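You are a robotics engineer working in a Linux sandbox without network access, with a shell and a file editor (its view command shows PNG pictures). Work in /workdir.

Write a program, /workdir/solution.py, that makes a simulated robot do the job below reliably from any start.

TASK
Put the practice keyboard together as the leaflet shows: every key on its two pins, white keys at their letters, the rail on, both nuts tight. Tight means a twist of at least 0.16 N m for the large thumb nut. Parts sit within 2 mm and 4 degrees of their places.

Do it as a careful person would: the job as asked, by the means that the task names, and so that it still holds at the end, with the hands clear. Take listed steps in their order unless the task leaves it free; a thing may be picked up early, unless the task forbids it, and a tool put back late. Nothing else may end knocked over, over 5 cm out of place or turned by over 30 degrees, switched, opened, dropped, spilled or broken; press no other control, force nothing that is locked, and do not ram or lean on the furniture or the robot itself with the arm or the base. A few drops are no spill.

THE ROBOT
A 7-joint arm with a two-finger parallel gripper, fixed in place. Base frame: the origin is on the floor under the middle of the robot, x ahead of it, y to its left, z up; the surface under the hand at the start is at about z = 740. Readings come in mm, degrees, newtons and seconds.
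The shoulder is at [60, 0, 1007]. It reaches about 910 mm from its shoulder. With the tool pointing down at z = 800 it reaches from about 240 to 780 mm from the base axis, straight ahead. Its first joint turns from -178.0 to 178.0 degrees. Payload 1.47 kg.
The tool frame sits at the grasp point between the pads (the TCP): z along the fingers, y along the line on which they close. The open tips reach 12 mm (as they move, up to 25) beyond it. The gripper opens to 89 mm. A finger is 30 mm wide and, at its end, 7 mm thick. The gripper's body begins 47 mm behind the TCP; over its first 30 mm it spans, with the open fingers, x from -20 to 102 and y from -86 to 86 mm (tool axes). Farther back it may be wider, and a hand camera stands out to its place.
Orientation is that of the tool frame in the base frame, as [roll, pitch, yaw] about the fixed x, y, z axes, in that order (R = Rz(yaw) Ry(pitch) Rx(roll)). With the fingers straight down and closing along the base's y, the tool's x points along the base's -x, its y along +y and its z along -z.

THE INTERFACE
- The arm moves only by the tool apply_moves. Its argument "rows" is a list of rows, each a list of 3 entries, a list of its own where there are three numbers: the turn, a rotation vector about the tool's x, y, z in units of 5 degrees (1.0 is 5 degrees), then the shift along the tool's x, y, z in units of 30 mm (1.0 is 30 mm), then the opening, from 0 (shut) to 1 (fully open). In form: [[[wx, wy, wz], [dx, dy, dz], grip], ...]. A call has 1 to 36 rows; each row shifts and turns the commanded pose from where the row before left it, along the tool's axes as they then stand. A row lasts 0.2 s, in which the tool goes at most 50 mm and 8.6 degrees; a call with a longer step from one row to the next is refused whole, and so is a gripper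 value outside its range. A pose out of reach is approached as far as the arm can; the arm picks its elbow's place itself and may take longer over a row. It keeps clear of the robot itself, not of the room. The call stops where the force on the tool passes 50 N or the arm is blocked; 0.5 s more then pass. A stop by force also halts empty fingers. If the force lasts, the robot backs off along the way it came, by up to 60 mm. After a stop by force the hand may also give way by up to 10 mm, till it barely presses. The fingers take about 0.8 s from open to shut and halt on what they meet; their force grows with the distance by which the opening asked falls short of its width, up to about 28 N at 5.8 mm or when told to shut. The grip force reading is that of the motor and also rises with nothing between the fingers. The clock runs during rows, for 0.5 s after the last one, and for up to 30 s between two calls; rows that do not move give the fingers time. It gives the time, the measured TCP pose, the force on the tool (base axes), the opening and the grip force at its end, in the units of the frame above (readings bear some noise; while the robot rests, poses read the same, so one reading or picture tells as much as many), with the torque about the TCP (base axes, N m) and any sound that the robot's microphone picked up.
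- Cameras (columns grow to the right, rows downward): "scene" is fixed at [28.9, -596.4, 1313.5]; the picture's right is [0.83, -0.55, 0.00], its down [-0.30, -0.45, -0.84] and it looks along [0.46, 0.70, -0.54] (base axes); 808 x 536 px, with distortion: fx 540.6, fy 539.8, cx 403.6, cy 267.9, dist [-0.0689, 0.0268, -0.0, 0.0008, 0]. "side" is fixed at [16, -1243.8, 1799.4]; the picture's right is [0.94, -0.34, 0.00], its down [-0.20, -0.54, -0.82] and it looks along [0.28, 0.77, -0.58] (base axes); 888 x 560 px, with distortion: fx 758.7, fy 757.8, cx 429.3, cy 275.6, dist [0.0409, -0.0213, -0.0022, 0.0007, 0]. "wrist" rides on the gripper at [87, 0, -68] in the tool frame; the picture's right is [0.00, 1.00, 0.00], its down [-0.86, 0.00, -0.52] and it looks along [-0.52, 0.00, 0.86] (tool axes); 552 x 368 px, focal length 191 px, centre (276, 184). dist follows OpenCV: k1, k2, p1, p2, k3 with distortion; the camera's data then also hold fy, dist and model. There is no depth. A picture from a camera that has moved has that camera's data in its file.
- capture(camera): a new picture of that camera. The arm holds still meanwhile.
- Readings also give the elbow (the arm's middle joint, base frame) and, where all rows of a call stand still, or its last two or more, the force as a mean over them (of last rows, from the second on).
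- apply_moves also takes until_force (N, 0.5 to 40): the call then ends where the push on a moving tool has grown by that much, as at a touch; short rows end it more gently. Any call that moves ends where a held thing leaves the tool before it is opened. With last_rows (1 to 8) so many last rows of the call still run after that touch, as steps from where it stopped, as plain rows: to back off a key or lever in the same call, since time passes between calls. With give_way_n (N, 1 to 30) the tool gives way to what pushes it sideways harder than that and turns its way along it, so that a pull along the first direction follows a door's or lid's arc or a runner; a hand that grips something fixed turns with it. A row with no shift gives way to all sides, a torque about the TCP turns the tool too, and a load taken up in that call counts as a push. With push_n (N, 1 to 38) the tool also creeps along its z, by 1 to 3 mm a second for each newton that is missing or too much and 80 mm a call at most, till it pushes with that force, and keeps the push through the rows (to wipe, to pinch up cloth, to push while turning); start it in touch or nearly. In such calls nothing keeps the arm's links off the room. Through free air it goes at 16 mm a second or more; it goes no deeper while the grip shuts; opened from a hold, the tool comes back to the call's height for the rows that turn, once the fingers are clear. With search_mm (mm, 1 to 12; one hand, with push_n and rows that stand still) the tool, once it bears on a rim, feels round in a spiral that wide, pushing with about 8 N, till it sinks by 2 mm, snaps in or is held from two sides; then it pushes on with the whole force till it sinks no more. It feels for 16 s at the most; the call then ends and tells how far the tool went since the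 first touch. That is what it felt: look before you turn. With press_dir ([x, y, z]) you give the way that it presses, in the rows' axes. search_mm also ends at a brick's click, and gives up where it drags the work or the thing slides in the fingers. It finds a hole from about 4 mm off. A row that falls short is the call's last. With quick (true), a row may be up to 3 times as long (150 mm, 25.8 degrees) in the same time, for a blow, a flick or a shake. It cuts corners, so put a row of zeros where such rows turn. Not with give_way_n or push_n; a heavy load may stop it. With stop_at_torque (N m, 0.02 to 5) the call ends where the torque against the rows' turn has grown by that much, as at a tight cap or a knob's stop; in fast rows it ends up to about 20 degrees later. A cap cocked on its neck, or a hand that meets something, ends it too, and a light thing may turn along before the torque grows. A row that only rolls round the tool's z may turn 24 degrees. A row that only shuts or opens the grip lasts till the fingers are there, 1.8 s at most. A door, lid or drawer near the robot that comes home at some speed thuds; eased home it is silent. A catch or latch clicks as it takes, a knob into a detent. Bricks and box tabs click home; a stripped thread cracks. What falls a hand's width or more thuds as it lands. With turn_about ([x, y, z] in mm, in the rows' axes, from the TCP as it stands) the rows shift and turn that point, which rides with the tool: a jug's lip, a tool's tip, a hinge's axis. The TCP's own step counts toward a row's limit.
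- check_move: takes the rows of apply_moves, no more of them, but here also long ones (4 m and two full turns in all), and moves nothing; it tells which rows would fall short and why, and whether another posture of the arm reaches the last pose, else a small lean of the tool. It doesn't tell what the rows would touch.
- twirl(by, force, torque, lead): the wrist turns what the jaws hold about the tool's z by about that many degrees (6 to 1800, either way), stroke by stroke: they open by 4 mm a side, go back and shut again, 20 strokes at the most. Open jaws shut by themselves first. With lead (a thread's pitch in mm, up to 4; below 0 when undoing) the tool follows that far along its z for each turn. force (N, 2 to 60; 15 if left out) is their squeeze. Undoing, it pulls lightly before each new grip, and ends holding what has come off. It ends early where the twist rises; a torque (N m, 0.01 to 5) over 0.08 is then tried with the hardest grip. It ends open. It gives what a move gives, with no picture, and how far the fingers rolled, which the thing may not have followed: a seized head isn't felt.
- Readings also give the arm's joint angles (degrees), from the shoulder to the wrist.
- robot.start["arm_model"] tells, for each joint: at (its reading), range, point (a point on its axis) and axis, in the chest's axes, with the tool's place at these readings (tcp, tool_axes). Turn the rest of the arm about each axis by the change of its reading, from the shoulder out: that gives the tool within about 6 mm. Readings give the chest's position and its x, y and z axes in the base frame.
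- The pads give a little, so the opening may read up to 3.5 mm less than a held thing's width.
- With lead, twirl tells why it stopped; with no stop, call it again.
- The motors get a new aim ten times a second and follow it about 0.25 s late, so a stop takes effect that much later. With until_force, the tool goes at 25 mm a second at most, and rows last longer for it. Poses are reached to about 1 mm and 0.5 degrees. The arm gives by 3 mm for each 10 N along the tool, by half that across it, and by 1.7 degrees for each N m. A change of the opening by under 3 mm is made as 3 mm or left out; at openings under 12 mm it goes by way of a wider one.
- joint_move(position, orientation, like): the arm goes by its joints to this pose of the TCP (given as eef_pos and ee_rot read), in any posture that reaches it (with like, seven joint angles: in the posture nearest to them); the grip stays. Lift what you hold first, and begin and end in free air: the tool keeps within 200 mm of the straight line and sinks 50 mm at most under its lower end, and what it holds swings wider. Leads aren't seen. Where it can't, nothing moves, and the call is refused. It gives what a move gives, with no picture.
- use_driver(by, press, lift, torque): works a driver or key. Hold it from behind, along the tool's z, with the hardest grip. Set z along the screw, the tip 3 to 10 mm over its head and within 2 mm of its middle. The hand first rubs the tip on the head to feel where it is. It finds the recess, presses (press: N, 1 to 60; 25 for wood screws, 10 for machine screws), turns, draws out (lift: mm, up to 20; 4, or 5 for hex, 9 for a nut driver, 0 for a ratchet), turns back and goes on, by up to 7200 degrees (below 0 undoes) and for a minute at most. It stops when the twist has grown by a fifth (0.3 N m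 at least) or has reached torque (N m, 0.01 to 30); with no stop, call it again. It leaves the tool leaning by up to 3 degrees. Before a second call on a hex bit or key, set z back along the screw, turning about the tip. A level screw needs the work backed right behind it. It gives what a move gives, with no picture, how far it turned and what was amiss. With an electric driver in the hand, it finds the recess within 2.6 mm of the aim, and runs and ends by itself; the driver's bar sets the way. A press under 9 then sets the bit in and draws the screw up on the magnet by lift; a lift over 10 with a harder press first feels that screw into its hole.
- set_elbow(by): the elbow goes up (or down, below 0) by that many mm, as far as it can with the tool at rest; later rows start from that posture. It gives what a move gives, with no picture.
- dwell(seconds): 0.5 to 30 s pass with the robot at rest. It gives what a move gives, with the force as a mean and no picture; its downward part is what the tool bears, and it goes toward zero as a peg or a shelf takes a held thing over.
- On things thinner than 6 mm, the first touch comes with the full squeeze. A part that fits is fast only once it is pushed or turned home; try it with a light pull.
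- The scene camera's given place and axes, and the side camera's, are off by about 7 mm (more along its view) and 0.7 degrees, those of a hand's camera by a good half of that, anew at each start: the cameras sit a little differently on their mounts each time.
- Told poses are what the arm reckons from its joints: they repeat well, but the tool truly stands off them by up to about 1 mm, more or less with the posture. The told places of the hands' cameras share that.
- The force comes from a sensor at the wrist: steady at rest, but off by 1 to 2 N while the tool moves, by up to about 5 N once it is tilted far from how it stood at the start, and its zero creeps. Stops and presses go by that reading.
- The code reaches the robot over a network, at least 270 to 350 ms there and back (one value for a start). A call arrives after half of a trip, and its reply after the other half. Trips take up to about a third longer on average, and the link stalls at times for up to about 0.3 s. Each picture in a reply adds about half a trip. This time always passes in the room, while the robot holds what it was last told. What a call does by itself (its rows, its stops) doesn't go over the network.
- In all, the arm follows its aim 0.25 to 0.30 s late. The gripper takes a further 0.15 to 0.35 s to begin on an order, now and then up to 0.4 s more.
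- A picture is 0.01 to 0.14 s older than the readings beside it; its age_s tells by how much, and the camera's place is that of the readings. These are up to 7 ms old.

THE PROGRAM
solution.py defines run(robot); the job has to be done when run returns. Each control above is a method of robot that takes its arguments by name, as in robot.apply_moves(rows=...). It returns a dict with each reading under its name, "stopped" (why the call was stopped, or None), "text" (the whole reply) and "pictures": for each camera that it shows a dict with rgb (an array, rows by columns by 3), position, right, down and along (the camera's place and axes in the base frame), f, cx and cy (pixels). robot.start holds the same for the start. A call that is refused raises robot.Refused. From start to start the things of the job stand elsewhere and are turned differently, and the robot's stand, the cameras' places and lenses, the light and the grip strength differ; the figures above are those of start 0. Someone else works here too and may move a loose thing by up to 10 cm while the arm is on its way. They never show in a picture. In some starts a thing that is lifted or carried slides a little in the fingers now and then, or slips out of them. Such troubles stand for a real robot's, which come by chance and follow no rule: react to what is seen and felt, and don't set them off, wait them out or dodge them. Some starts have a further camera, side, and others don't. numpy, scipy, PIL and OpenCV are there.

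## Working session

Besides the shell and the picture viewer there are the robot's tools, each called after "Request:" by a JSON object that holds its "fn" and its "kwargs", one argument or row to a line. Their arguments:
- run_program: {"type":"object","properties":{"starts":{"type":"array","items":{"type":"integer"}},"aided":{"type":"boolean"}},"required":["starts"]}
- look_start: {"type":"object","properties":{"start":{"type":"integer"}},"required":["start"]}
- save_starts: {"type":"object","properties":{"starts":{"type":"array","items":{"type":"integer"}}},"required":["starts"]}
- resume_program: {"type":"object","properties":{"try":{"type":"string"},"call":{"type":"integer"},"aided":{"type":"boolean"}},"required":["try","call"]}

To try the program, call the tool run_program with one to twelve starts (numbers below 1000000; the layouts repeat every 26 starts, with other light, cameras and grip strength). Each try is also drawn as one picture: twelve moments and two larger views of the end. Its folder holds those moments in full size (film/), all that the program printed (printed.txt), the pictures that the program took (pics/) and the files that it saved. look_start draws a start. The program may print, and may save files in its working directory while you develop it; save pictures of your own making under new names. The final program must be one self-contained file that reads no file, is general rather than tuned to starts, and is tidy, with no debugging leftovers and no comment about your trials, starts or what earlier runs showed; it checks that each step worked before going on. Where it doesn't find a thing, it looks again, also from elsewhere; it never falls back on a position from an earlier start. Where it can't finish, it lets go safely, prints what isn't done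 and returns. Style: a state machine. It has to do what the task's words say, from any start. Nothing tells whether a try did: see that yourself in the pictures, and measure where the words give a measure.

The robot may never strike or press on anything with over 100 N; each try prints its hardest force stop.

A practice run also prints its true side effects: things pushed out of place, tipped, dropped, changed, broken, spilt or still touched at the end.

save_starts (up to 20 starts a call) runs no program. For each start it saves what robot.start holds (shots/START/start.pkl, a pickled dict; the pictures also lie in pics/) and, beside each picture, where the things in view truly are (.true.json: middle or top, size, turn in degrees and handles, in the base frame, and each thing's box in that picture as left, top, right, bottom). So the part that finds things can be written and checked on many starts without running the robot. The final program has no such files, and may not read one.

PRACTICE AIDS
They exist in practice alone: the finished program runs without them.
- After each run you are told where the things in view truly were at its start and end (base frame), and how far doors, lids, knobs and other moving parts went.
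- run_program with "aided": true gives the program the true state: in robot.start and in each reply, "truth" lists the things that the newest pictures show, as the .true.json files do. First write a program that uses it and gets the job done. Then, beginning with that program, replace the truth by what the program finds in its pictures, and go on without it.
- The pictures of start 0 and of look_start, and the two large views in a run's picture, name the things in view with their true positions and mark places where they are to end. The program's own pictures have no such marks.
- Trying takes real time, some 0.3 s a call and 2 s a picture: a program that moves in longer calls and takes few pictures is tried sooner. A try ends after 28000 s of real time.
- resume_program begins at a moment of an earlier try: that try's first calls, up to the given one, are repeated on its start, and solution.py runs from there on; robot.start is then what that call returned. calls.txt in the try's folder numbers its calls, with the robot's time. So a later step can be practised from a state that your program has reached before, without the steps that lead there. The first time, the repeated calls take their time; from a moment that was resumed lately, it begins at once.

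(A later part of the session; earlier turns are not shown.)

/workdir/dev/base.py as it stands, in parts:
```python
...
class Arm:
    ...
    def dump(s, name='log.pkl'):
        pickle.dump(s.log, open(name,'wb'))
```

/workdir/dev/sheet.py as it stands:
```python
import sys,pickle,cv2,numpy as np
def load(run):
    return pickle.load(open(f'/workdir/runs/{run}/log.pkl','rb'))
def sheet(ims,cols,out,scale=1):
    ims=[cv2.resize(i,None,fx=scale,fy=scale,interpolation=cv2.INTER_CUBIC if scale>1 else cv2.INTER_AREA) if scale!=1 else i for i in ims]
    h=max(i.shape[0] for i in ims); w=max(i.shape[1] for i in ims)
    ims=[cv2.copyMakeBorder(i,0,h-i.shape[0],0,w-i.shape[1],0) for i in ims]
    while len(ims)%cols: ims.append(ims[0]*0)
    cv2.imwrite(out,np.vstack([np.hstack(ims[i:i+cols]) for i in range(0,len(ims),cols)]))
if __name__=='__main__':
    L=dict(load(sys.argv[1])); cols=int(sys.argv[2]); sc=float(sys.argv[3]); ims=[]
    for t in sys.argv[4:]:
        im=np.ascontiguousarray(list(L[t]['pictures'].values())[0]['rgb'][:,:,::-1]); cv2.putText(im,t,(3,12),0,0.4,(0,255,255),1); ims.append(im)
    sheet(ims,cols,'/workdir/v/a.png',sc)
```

View /workdir/v/a.png

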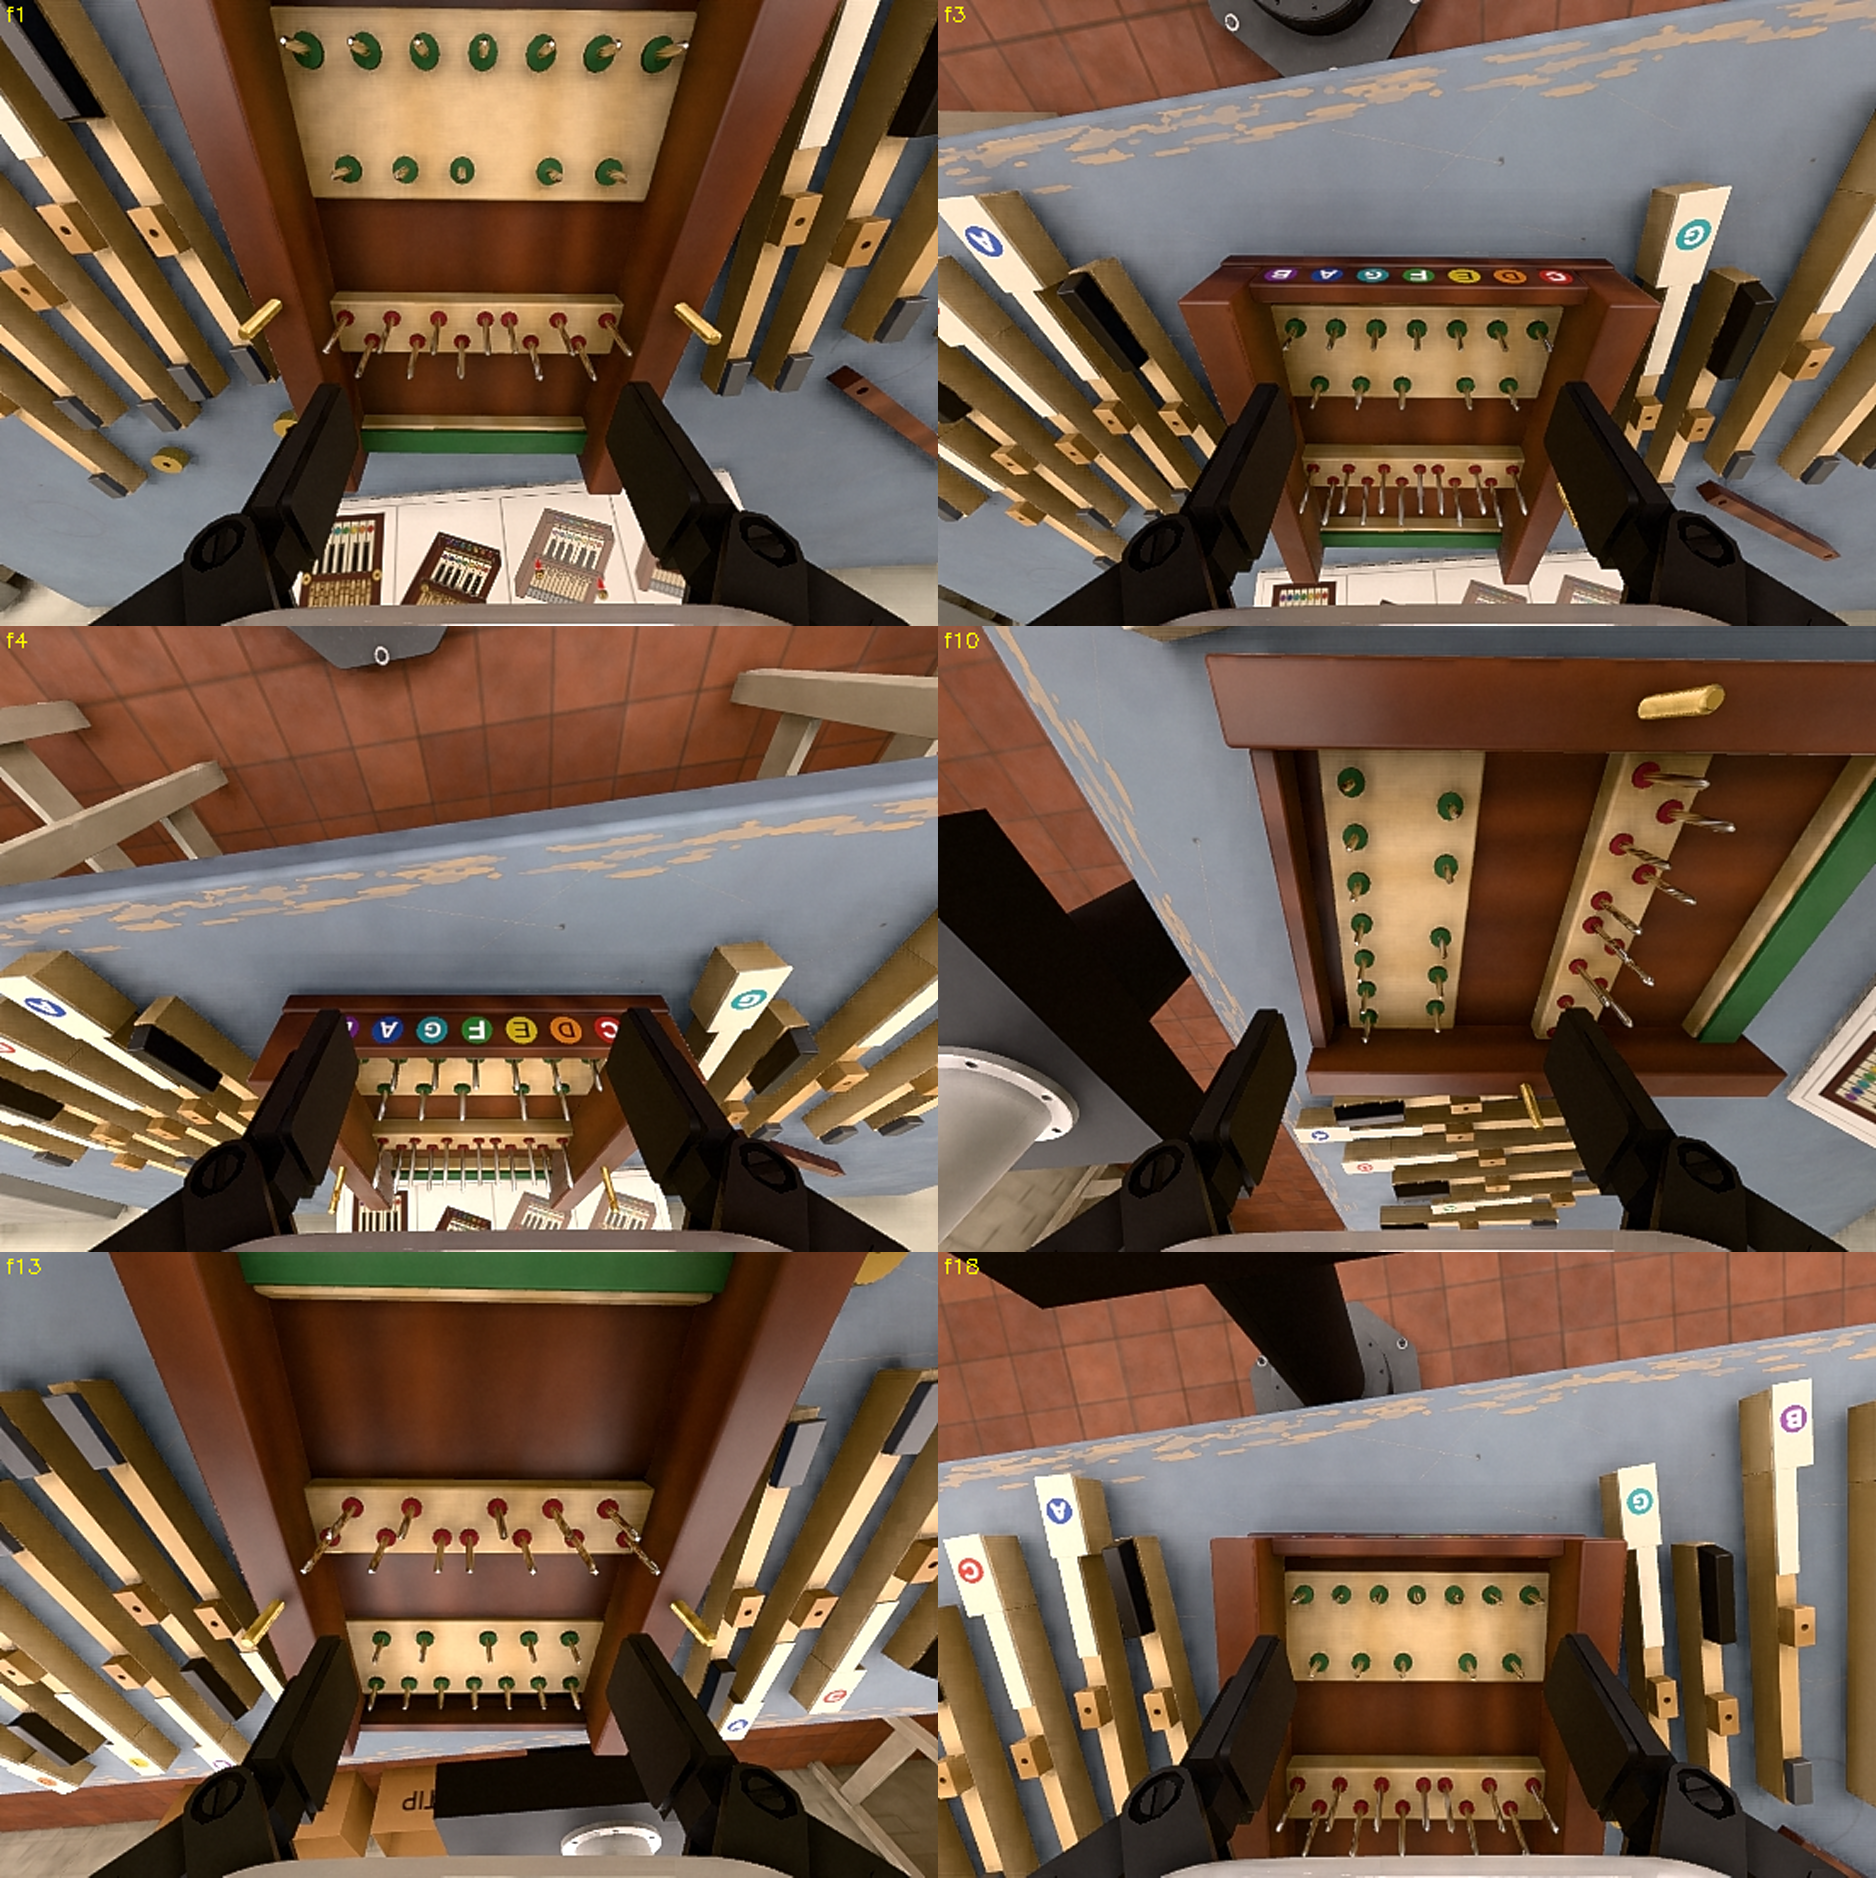

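```bash
cd /workdir; python3 dev/sheet.py 003_start0 2 1.7 k2 k3 k7 k11 f24 f25
```

```text
(no output)
```

View /workdir/v/a.png

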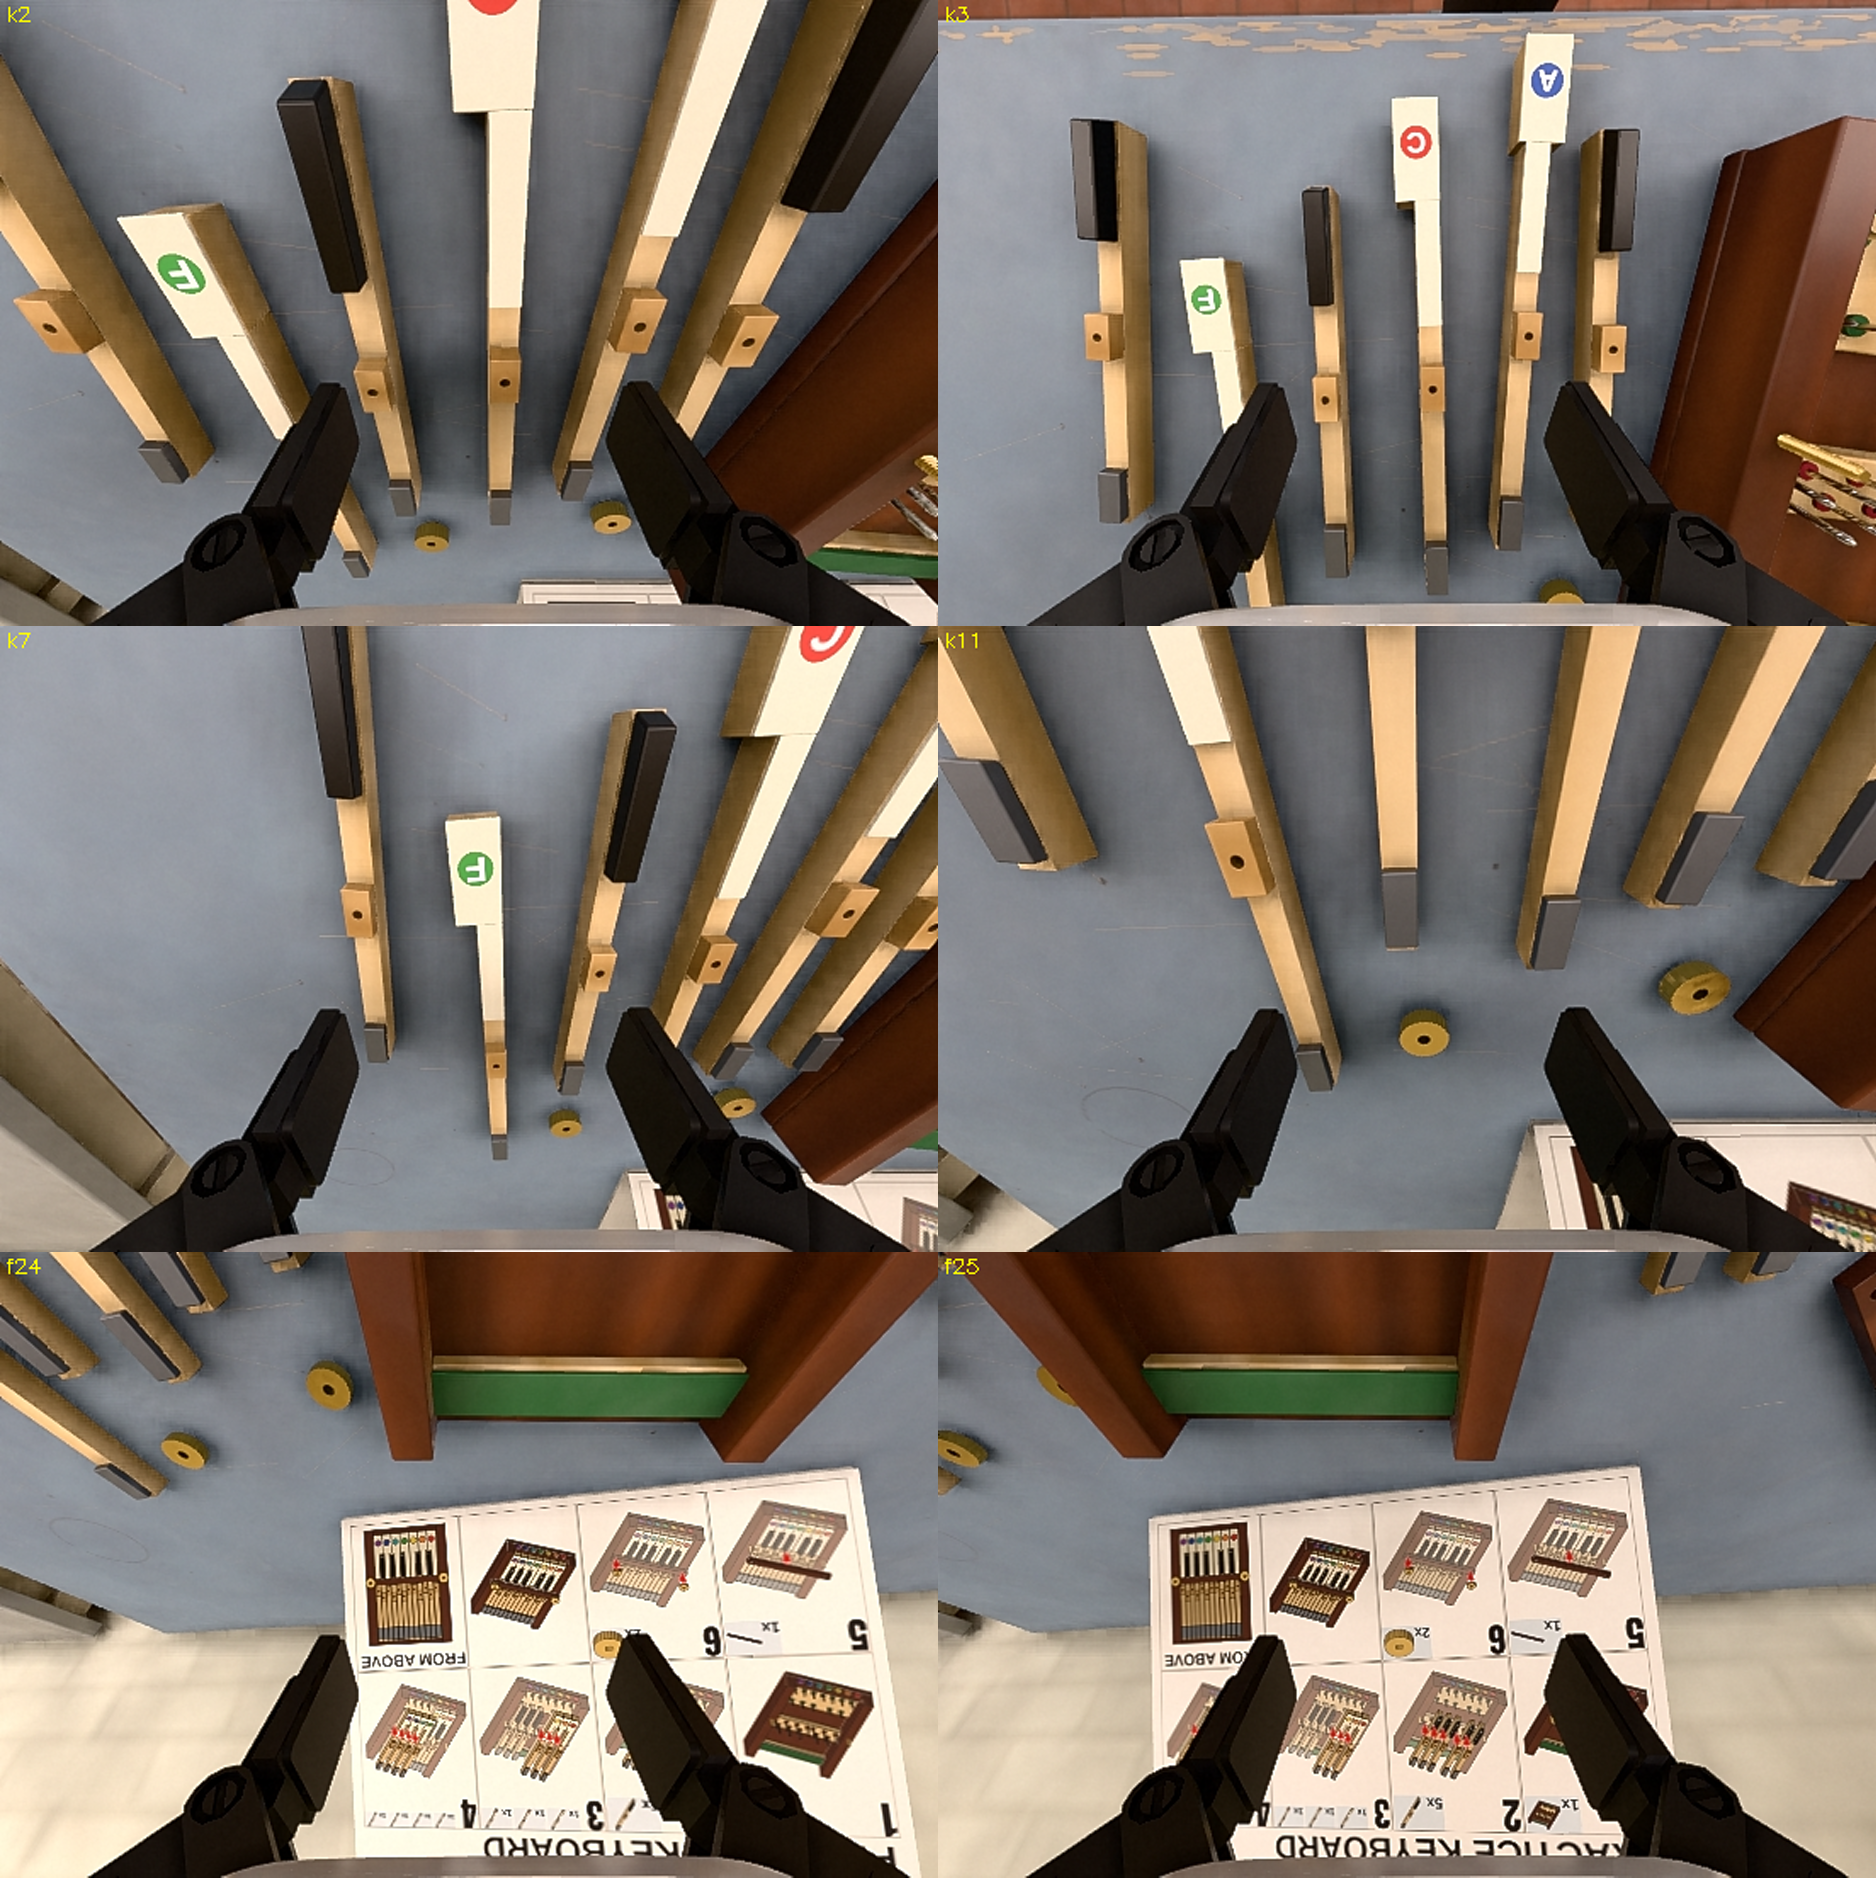

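```bash
cd /workdir; cat > dev/ba.py <<'EOF'
import sys,pickle,cv2,numpy as np
sys.path.insert(0,'/workdir/dev')
from sheet import *
from scipy.spatial.transform import Rotation as Rot
from scipy.optimize import least_squares
from scipy.sparse import lil_matrix
L=load('003_start0')
P=[(t,r['pictures']['wrist']) for t,r in L]
P=[p for p in P if p[0][0]=='f' or int(p[0][1:]) not in (9,19,20,21,22,23)]
def cam(p): return np.array(p['position']), np.array([p['right'],p['down'],p['along']]).T
sift=cv2.SIFT_create(contrastThreshold=0.02)
feats=[]
mask=np.ones((368,552),np.uint8)*255
cv2.fillPoly(mask,[np.array([[185,218],[218,218],[218,290],[180,345],[372,345],[350,290],[350,218],[385,218],[520,368],[40,368]])],0)
for t,p in P:
    g=cv2.cvtColor(p['rgb'],cv2.COLOR_RGB2GRAY)
    k,d=sift.detectAndCompute(g,mask)
    feats.append((np.array([x.pt for x in k])-0.25,d))
def rays(p,uv):
    c,R=cam(p); d=np.c_[(uv-[p['cx']-.5,p['cy']-.5])/p['f'],np.ones(len(uv))]@R.T
    return c,d/np.linalg.norm(d,axis=1)[:,None]
bf=cv2.BFMatcher(); M=[]
for i in range(len(P)):
    for j in range(i+1,len(P)):
        m=[a for a,b in bf.knnMatch(feats[i][1],feats[j][1],k=2) if a.distance<0.7*b.distance]
        if len(m)<4: continue
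        u=feats[i][0][[a.queryIdx for a in m]]; v=feats[j][0][[a.trainIdx for a in m]]
        c1,d1=rays(P[i][1],u); c2,d2=rays(P[j][1],v)
        n=np.cross(d1,d2); s=np.linalg.norm(n,axis=1)+1e-9
        dist=np.abs(n@(c2-c1))/s
        t1=np.einsum('ij,ij->i',np.cross(c2-c1,d2),n)/s**2
        X=c1+d1*t1[:,None]
        ok=(dist<8)&(s>0.12)&(X[:,2]>720)&(X[:,2]<1000)&(t1>50)&(t1<450)
        for a,b in zip(u[ok],v[ok]): M.append((i,j,*a,*b))
M=np.array(M); print(len(M))
C=np.array([cam(p)[0] for t,p in P]); RR=np.array([Rot.from_matrix(cam(p)[1]).as_matrix() for t,p in P])
I=M[:,0].astype(int); J=M[:,1].astype(int); n=len(P)
def poses(x):
    dR=Rot.from_rotvec(x[3:6]/200).as_matrix()
    e=x[10:].reshape(n,6)
    return C+RR@x[:3]+e[:,:3], Rot.from_rotvec(e[:,3:]/200).as_matrix()@RR@dR
def res(x):
    c,R=poses(x); f=191.3+x[6]
    def ray(I,uv):
        q=(uv-[275.5+x[7]*0,183.5+x[8]*0])/f; q=q*(1+x[9]/100*(q**2).sum(1)[:,None])
        d=np.einsum('nij,nj->ni',R[I],np.c_[q,np.ones(len(q))]); return d
    d1=ray(I,M[:,2:4]); d2=ray(J,M[:,4:6]); b=c[J]-c[I]
    e=np.einsum('ni,ni->n',np.cross(d1,d2),b)
    g1=np.einsum('nji,nj->ni',R[I],np.cross(d2,b))[:,:2]; g2=np.einsum('nji,nj->ni',R[J],np.cross(b,d1))[:,:2]
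    r=e/np.sqrt((g1**2).sum(1)+(g2**2).sum(1))*f
    return np.r_[r/0.4, x[10:]/np.tile([.3,.3,.3,.2,.2,.2],n), x[7:9]]
s=least_squares(res,np.zeros(10+6*n),loss='cauchy',f_scale=1.5,max_nfev=40)
x=s.x; print(np.round(x[:10],2), np.degrees(x[3:6]/200), np.median(np.abs(s.fun[:len(M)]))*.4)
print(np.round(x[10:].reshape(n,6).std(0),2))
c,R=poses(x)
pickle.dump({t:dict(rgb=p['rgb'],c=c[i],R=R[i],told=cam(p)) for i,(t,p) in enumerate(P)},open('dev/cams0.pkl','wb'))
EOF
time python3 dev/ba.py
```

```text
7983
[-5.64 -0.98  0.39 -0.66  0.66  0.14  0.31  0.   -0.   -0.18] [-0.18794929  0.18854242  0.0388935 ] 0.20201547559095717
[0.92 0.49 0.74 0.45 0.74 0.56]
real	0m36.917s
user	0m40.280s
sys	0m1.409s
```

```bash
cd /workdir; cat > dev/geo.py <<'EOF'
import sys,pickle,cv2,numpy as np
sys.path.insert(0,'/workdir/dev')
from sheet import *
from scipy.spatial.transform import Rotation as Rot
from scipy.optimize import least_squares
V=pickle.load(open('/workdir/dev/cams0.pkl','rb'))
F=191.3; CX=275.5; CY=183.5
def proj(v,X):
    q=(np.asarray(X,float)-v['c'])@v['R']
    return np.stack([F*q[...,0]/q[...,2]+CX,F*q[...,1]/q[...,2]+CY],-1)
def back(v,uv,z):
    uv=np.asarray(uv,float)
    d=np.concatenate([(uv-[CX,CY])/F,np.ones(uv.shape[:-1]+(1,))],-1)@v['R'].T
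    return v['c']+d*((z-v['c'][2])/d[...,2])[...,None]
def plane(v,o,ex,ey,xr,yr,s):
    xs=np.arange(xr[0],xr[1],1/s)+.5/s; ys=np.arange(yr[0],yr[1],1/s)+.5/s
    X=np.asarray(o,float)+xs[None,:,None]*np.asarray(ex)+ys[:,None,None]*np.asarray(ey)
    uv=proj(v,X).astype(np.float32)
    return cv2.remap(np.ascontiguousarray(v['rgb'][:,:,::-1]),uv[...,0],uv[...,1],cv2.INTER_CUBIC)
def grid(im,xr,yr,s,step=10):
    im=im.copy()
    for x in range(int(np.ceil(xr[0]/step))*step,int(xr[1]),step):
        c=int(round((x-xr[0])*s)); 
        for y in range(int(np.ceil(yr[0]/step))*step,int(yr[1]),step):
            r=int(round((y-yr[0])*s)); im[max(r-1,0):r+1,max(c-1,0):c+1]=(255,255,0)
        if x%(2*step)==0: cv2.putText(im,str(x),(c-8,10),0,0.35,(255,255,0),1)
    for y in range(int(np.ceil(yr[0]/step))*step,int(yr[1]),step):
        if y%(2*step)==0: cv2.putText(im,str(y),(0,int((y-yr[0])*s)+3),0,0.35,(255,255,0),1)
    return im
def tri(obs):
    A=np.zeros((3,3));b=np.zeros(3)
    for v,uv in obs:
        d=back(v,uv,0)-v['c']; d/=np.linalg.norm(d); M=np.eye(3)-np.outer(d,d); A+=M; b+=M@v['c']
    return np.linalg.solve(A,b)
EOF
cat > dev/t1.py <<'EOF'
from geo import *
t=np.radians(-8); o=np.array([527,119,0.]); eu=np.array([np.cos(t),np.sin(t),0]); ev=np.array([-np.sin(t),np.cos(t),0])
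def blobs(v,col):
    im=v['rgb'].astype(float)+1
    if col=='g': m=(im[...,1]>1.25*im[...,0])&(im[...,1]>1.2*im[...,2])&(im[...,1]>30)
    else: m=(im[...,0]>2.8*im[...,1])&(im[...,2]>0.85*im[...,1])&(im[...,0]>70)
    n,l,st,c=cv2.connectedComponentsWithStats(m.astype(np.uint8))
    out=[]
    for i in range(1,n):
        if 20<st[i,4]<600:
            h=cv2.convexHull(np.argwhere(l==i)[:,::-1].astype(np.float32)); M=cv2.moments(h)
            if M['m00']>0: out.append([M['m10']/M['m00'],M['m01']/M['m00']])
    return np.array(out).reshape(-1,2)
tags=['f1','f2','f3','f5','f6','f8','f9','f10','f11','f12','f13','f14','f15','f16','f17','f18']
for col in 'gr':
    B={k:blobs(V[k],col) for k in tags}
    best=None
    for z in np.arange(745,780,1.):
        a=back(V['f16'],B['f16'],z); s=0
        for k in tags:
            if len(B[k]):
                b=back(V[k],B[k],z); s+=np.minimum(np.linalg.norm(a[:,None]-b[None],axis=2).min(1),4).sum()
        if best is None or s<best[0]: best=(s,z)
    z=best[1]; out=[]
    for p in back(V['f16'],B['f16'],z):
        obs=[]
        for k in tags:
            if len(B[k]):
                d=np.linalg.norm(back(V[k],B[k],z)-p,axis=1)
                if d.min()<3: obs.append((V[k],B[k][d.argmin()]))
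        if len(obs)>4:
            X=tri(obs)-o; out.append((X@eu,X@ev,X[2]-740,len(obs)))
    print(col,z); print(np.round(np.array(sorted(out,key=lambda r:(round(r[0]/12),r[1]))),2))
EOF
cd dev; python3 t1.py
```

```text
g 760.0
[[-111.34  -69.69   19.93   13.  ]
 [-111.13  -46.42   19.7    15.  ]
 [-111.02  -23.09   19.32   16.  ]
 [-110.96    0.41   19.63   15.  ]
 [-110.75   23.75   19.37   16.  ]
 [-110.52   47.25   19.79   16.  ]
 [-110.43   70.72   20.29   14.  ]
 [ -67.36  -61.94   19.37   15.  ]
 [ -67.14  -35.23   19.05   16.  ]
 [ -66.98   -8.36   19.23   16.  ]
 [ -66.69   32.87   19.28   16.  ]
 [ -66.49   61.07   19.73   16.  ]]
r 745.0
[]
```

```bash
cd /workdir/dev; cat > t2.py <<'EOF'
from geo import *
t=np.radians(-8.37); o=np.array([527,119,740.]); eu=np.array([np.cos(t),np.sin(t),0]); ev=np.array([-np.sin(t),np.cos(t),0]); ez=np.array([0,0,1.])
o=o+ev*-0.2
im=V['f13']['rgb']; print(im[146:152,203:211].reshape(-1,3)[::5])
ims=[]
for k,z in (('f17',19.4),('f13',27),('f17',54)):
    xr=(-160,160); yr=(-115,115)
    ims.append(grid(plane(V[k],o+ez*z,eu,ev,xr,yr,2.8),xr,yr,2.8))
# side view: plane v=const
ims.append(np.vstack([grid(plane(V[k],o+ev*vv,eu,-ez,(-160,160),(-85,5),2.8),(-160,160),(-85,5),2.8) for k,vv in (('f10',-83),('f15',-83))]))
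sheet(ims,2,'/workdir/v/a.png')
EOF
python3 t2.py
```

```text
[[ 89  21   7]
 [102  19  18]
 [109  18  21]
 [110  25  24]
 [ 99  22  11]
 [ 97  17  12]
 [109  27  18]
 [ 83  36   3]
 [ 80  18   0]
 [136  84  51]]
```

View /workdir/v/a.png

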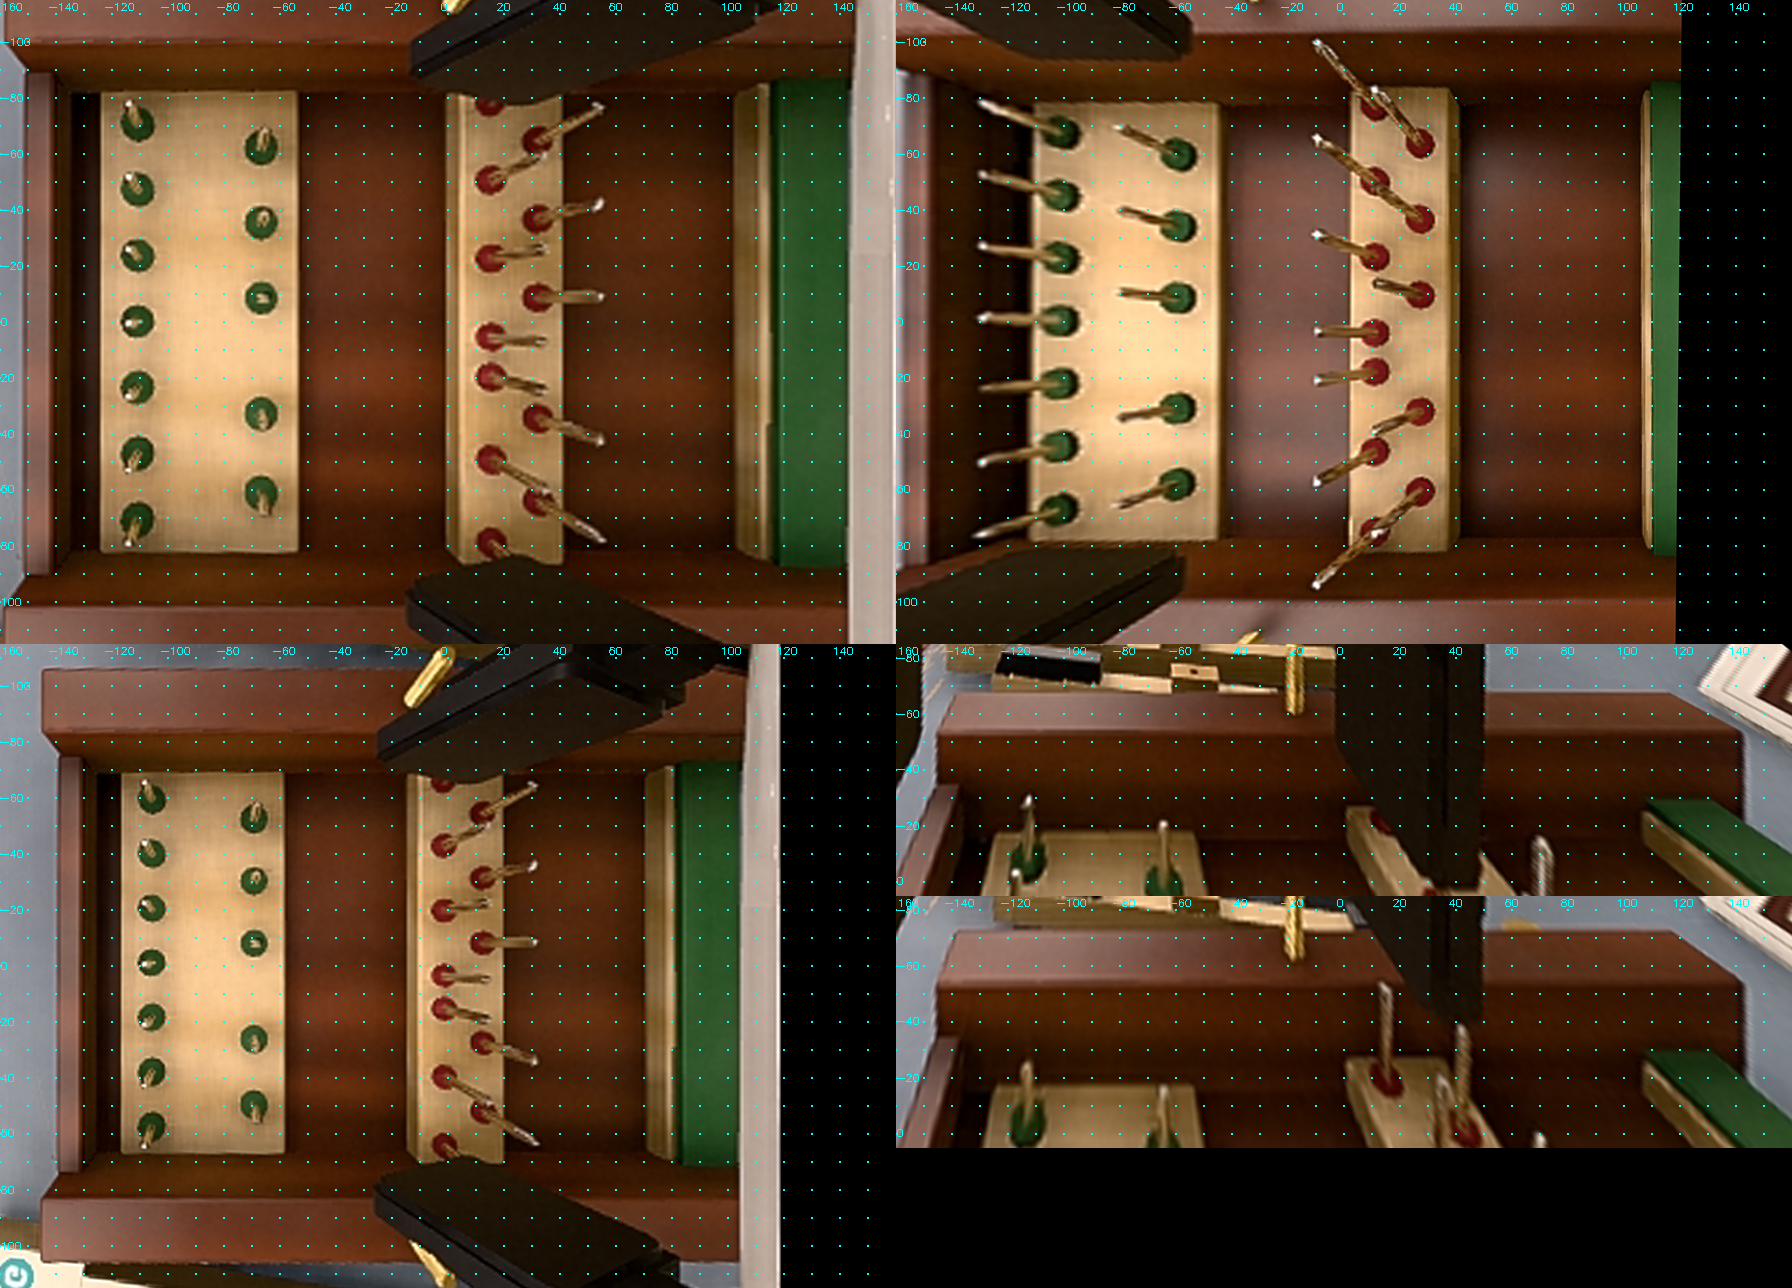

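```bash
cd /workdir/dev; cat > t3.py <<'EOF'
from geo import *
t=np.radians(-8.37); o=np.array([527,119,740.]); eu=np.array([np.cos(t),np.sin(t),0]); ev=np.array([-np.sin(t),np.cos(t),0]); ez=np.array([0,0,1.])
o=o+ev*0.2
def blobs(v):
    im=v['rgb'].astype(float)+1
    m=(im[...,0]>3.3*im[...,1])&(im[...,2]>0.75*im[...,1])&(im[...,0]>70)
    m=cv2.morphologyEx(m.astype(np.uint8),cv2.MORPH_OPEN,np.ones((2,2),np.uint8))
    n,l,st,c=cv2.connectedComponentsWithStats(m.astype(np.uint8))
    out=[]
    for i in range(1,n):
        if 20<st[i,4]<600:
            h=cv2.convexHull(np.argwhere(l==i)[:,::-1].astype(np.float32)); M=cv2.moments(h)
            if M['m00']>0: out.append([M['m10']/M['m00']-.5,M['m01']/M['m00']-.5])
    return np.array(out).reshape(-1,2)
tags=['f1','f2','f5','f6','f7','f8','f9','f10','f11','f12','f13','f14','f15','f16','f17','f18','f20']
B={k:blobs(V[k]) for k in tags}
for u,vs in ((12,(75.2,47,18.8,5.04,-21.8,-48.7,-75.5)),(28,(61.1,32.9,-8.4,-35.25,-62.1))):
  for vv in vs:
    p=o+eu*u+ev*vv+ez*28; obs=[]
    for k in tags:
        if len(B[k]):
            d=np.linalg.norm(back(V[k],B[k],768)-p,axis=1)
            if d.min()<4: obs.append((V[k],B[k][d.argmin()]))
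    X=tri(obs)-o; print(np.round([X@eu,X@ev,X[2]],2),len(obs))
ims=[]; s=4.5; xr=(-110,110); yr=(-85,-10)
for k,u in (('f2',12),('f3',12),('f2',28),('f13',12),('f13',-111),('f14',-111),('f13',-67),('f3',-67),('f1',-15),('f7',-15),('f13',-15),('f4',-145)):
    ims.append(grid(plane(V[k],o+eu*u,ev,-ez,xr,yr,s),xr,yr,s))
sheet(ims,2,'/workdir/v/a.png',0.95)
EOF
python3 t3.py
```

```text
[10.36 73.6  28.34] 7
[10.99 46.05 27.47] 8
[11.16 17.36 26.34] 7
[10.16  4.36 29.5 ] 4
[ 10.99 -22.62  27.78] 4
[ 10.26 -48.53  28.96] 3
[  9.97 -73.96  28.86] 2
[27.51 59.95 26.57] 8
[27.53 31.69 26.06] 7
[27.03 -9.36 26.15] 4
[ 26.18 -35.4   29.4 ] 3
[ 25.96 -61.93  28.64] 3
```

View /workdir/v/a.png

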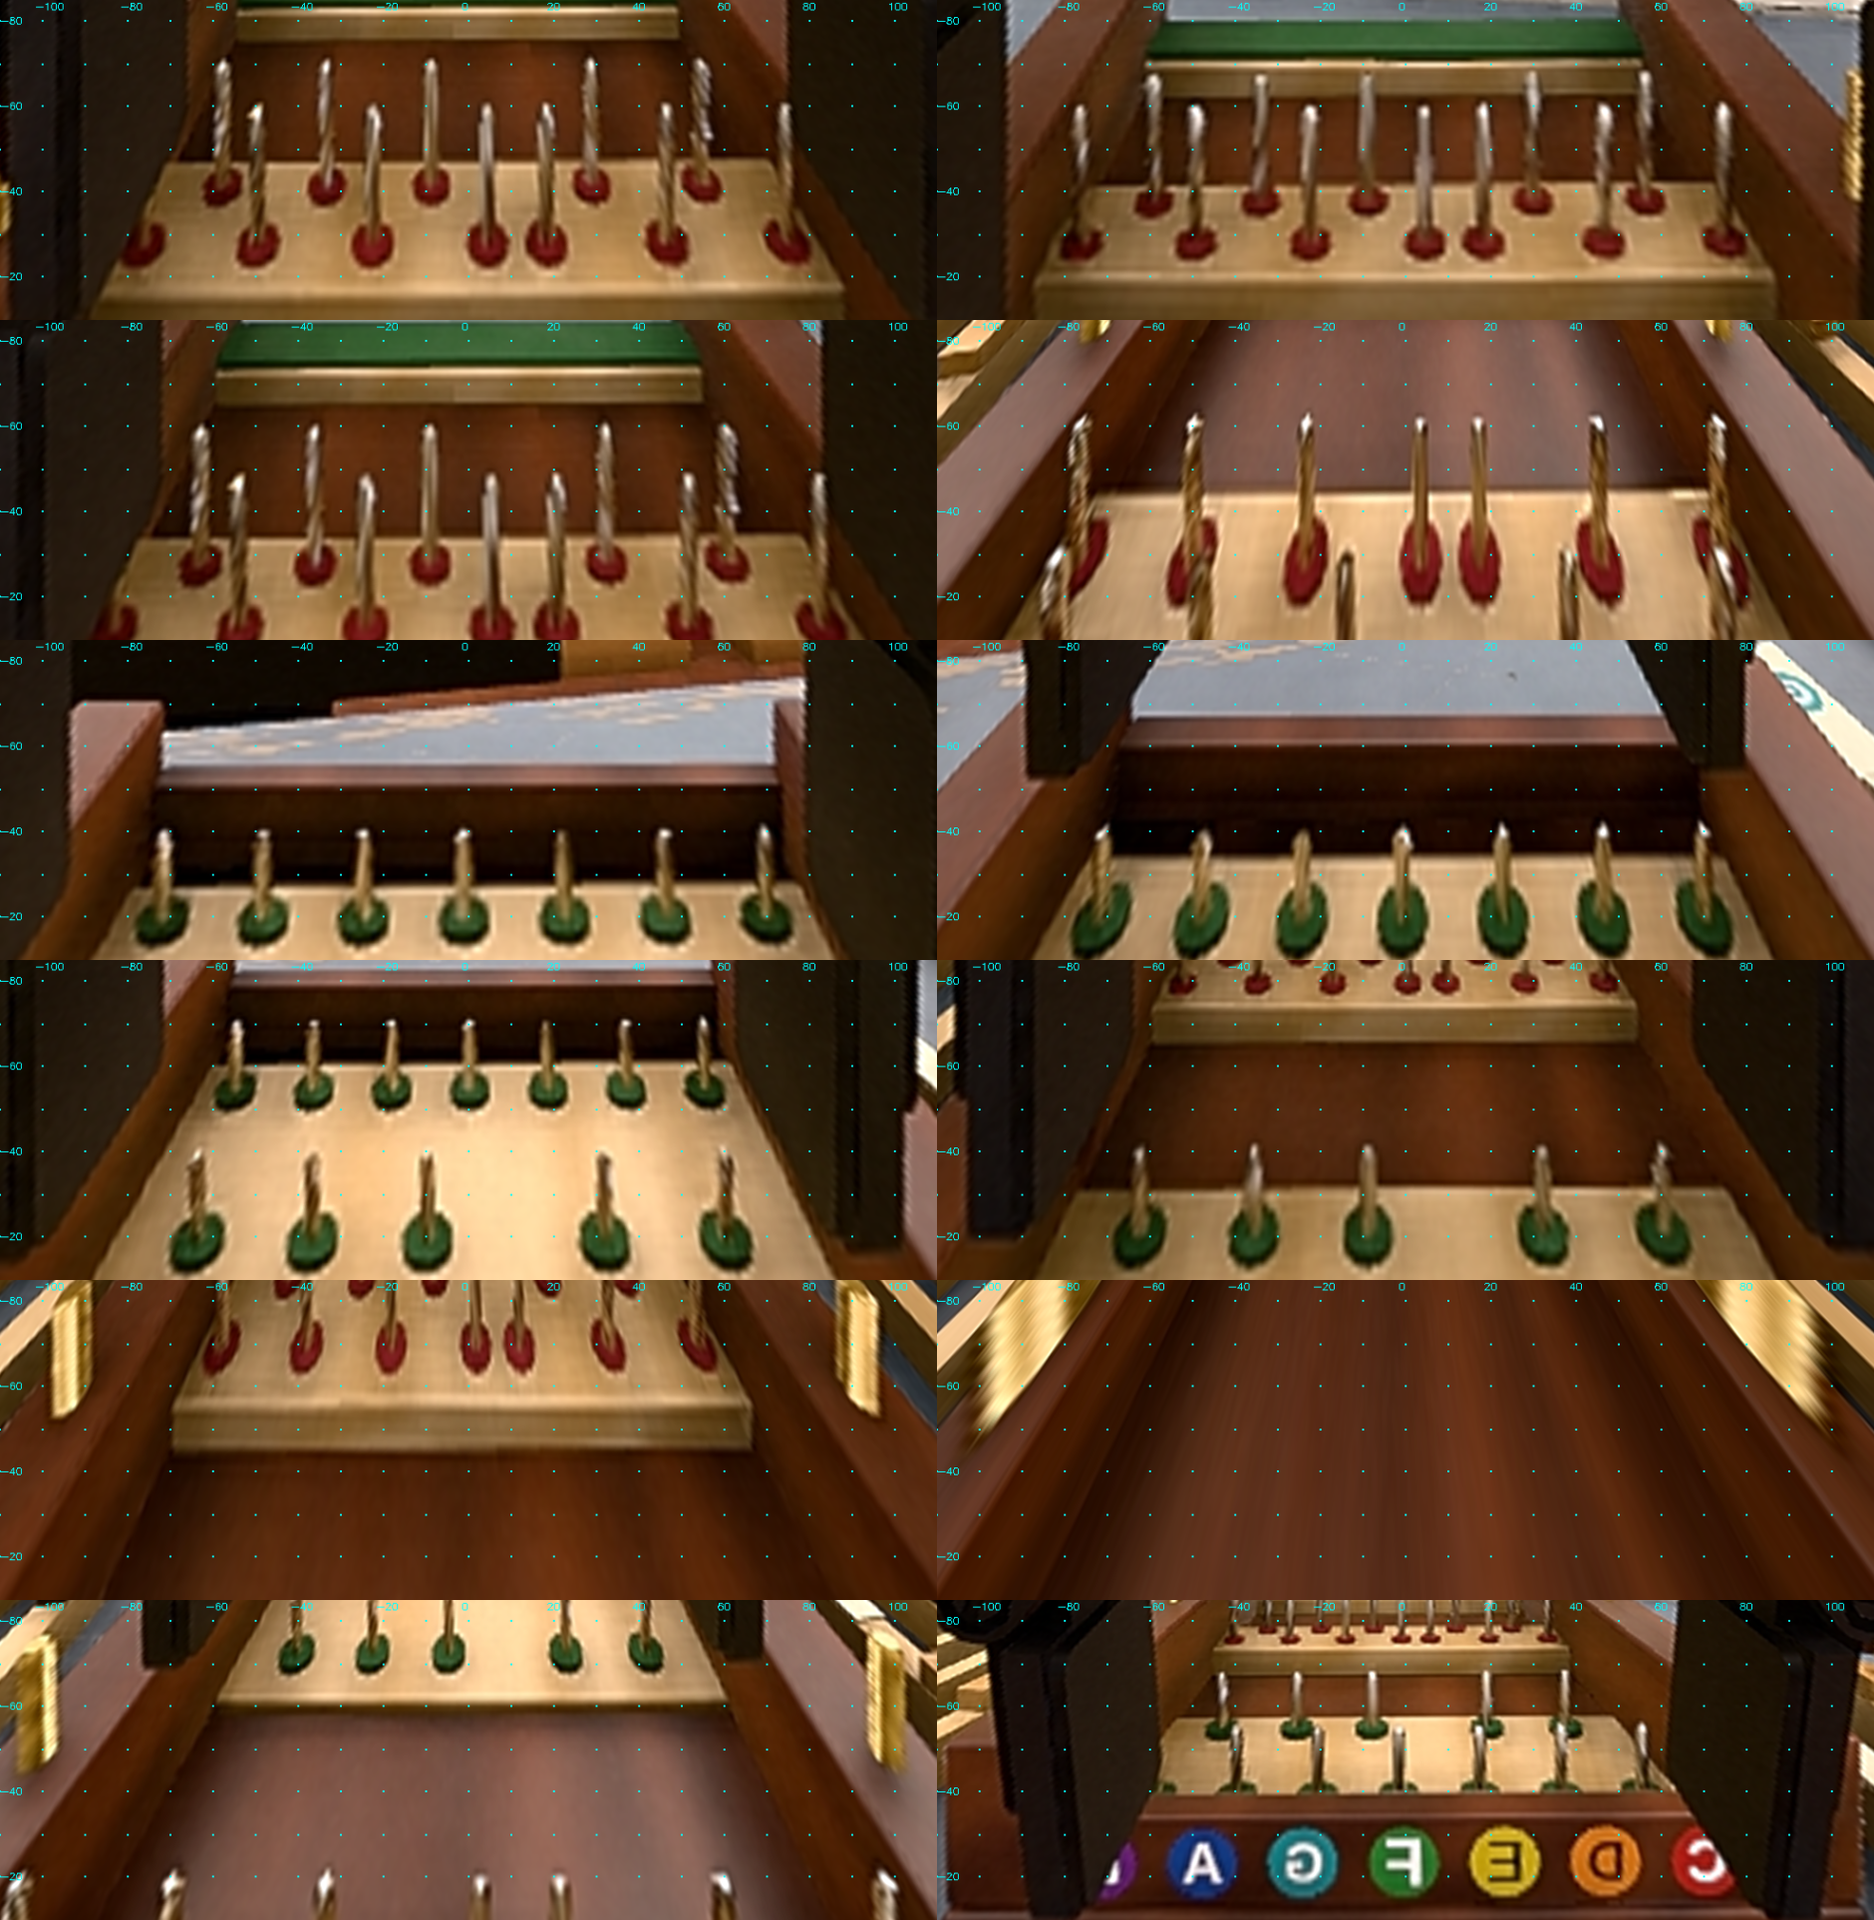

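```bash
cd /workdir/dev; cat > t4.py <<'EOF'
from geo import *
ez=np.array([0,0,1.])
def fr(x,y,yaw):
    t=np.radians(yaw+90); return np.array([x,y,740.]),np.array([np.cos(t),np.sin(t),0]),np.array([-np.sin(t),np.cos(t),0])
ims=[]; s=6; xr=(-145,145); yr=(-17,17)
o,eu,ev=fr(479,-132,-88)
for k,z in (('k3',20),('k3',27),('k1',20),('k5',20)):
    ims.append(grid(plane(V[k],o+ez*z,eu,ev,xr,yr,s),xr,yr,s))
o2,eu2,ev2=fr(494,-183,-89)
for k,z in (('k3',20),('k3',27),('k3',31)):
    ims.append(grid(plane(V[k],o2+ez*z,eu2,ev2,xr,yr,s),xr,yr,s))
yr=(-36,4)
ims.append(grid(plane(V['k6'],o2-ev2*6,eu2,-ez,xr,yr,s),xr,yr,s))
ims.append(grid(plane(V['k6'],o+ev*(4.7-6),eu,-ez,xr,yr,s),xr,yr,s))
cv2.imwrite('/workdir/v/a.png',np.vstack(ims)[:,:1740])
EOF
python3 t4.py
```

```text
(no output)
```

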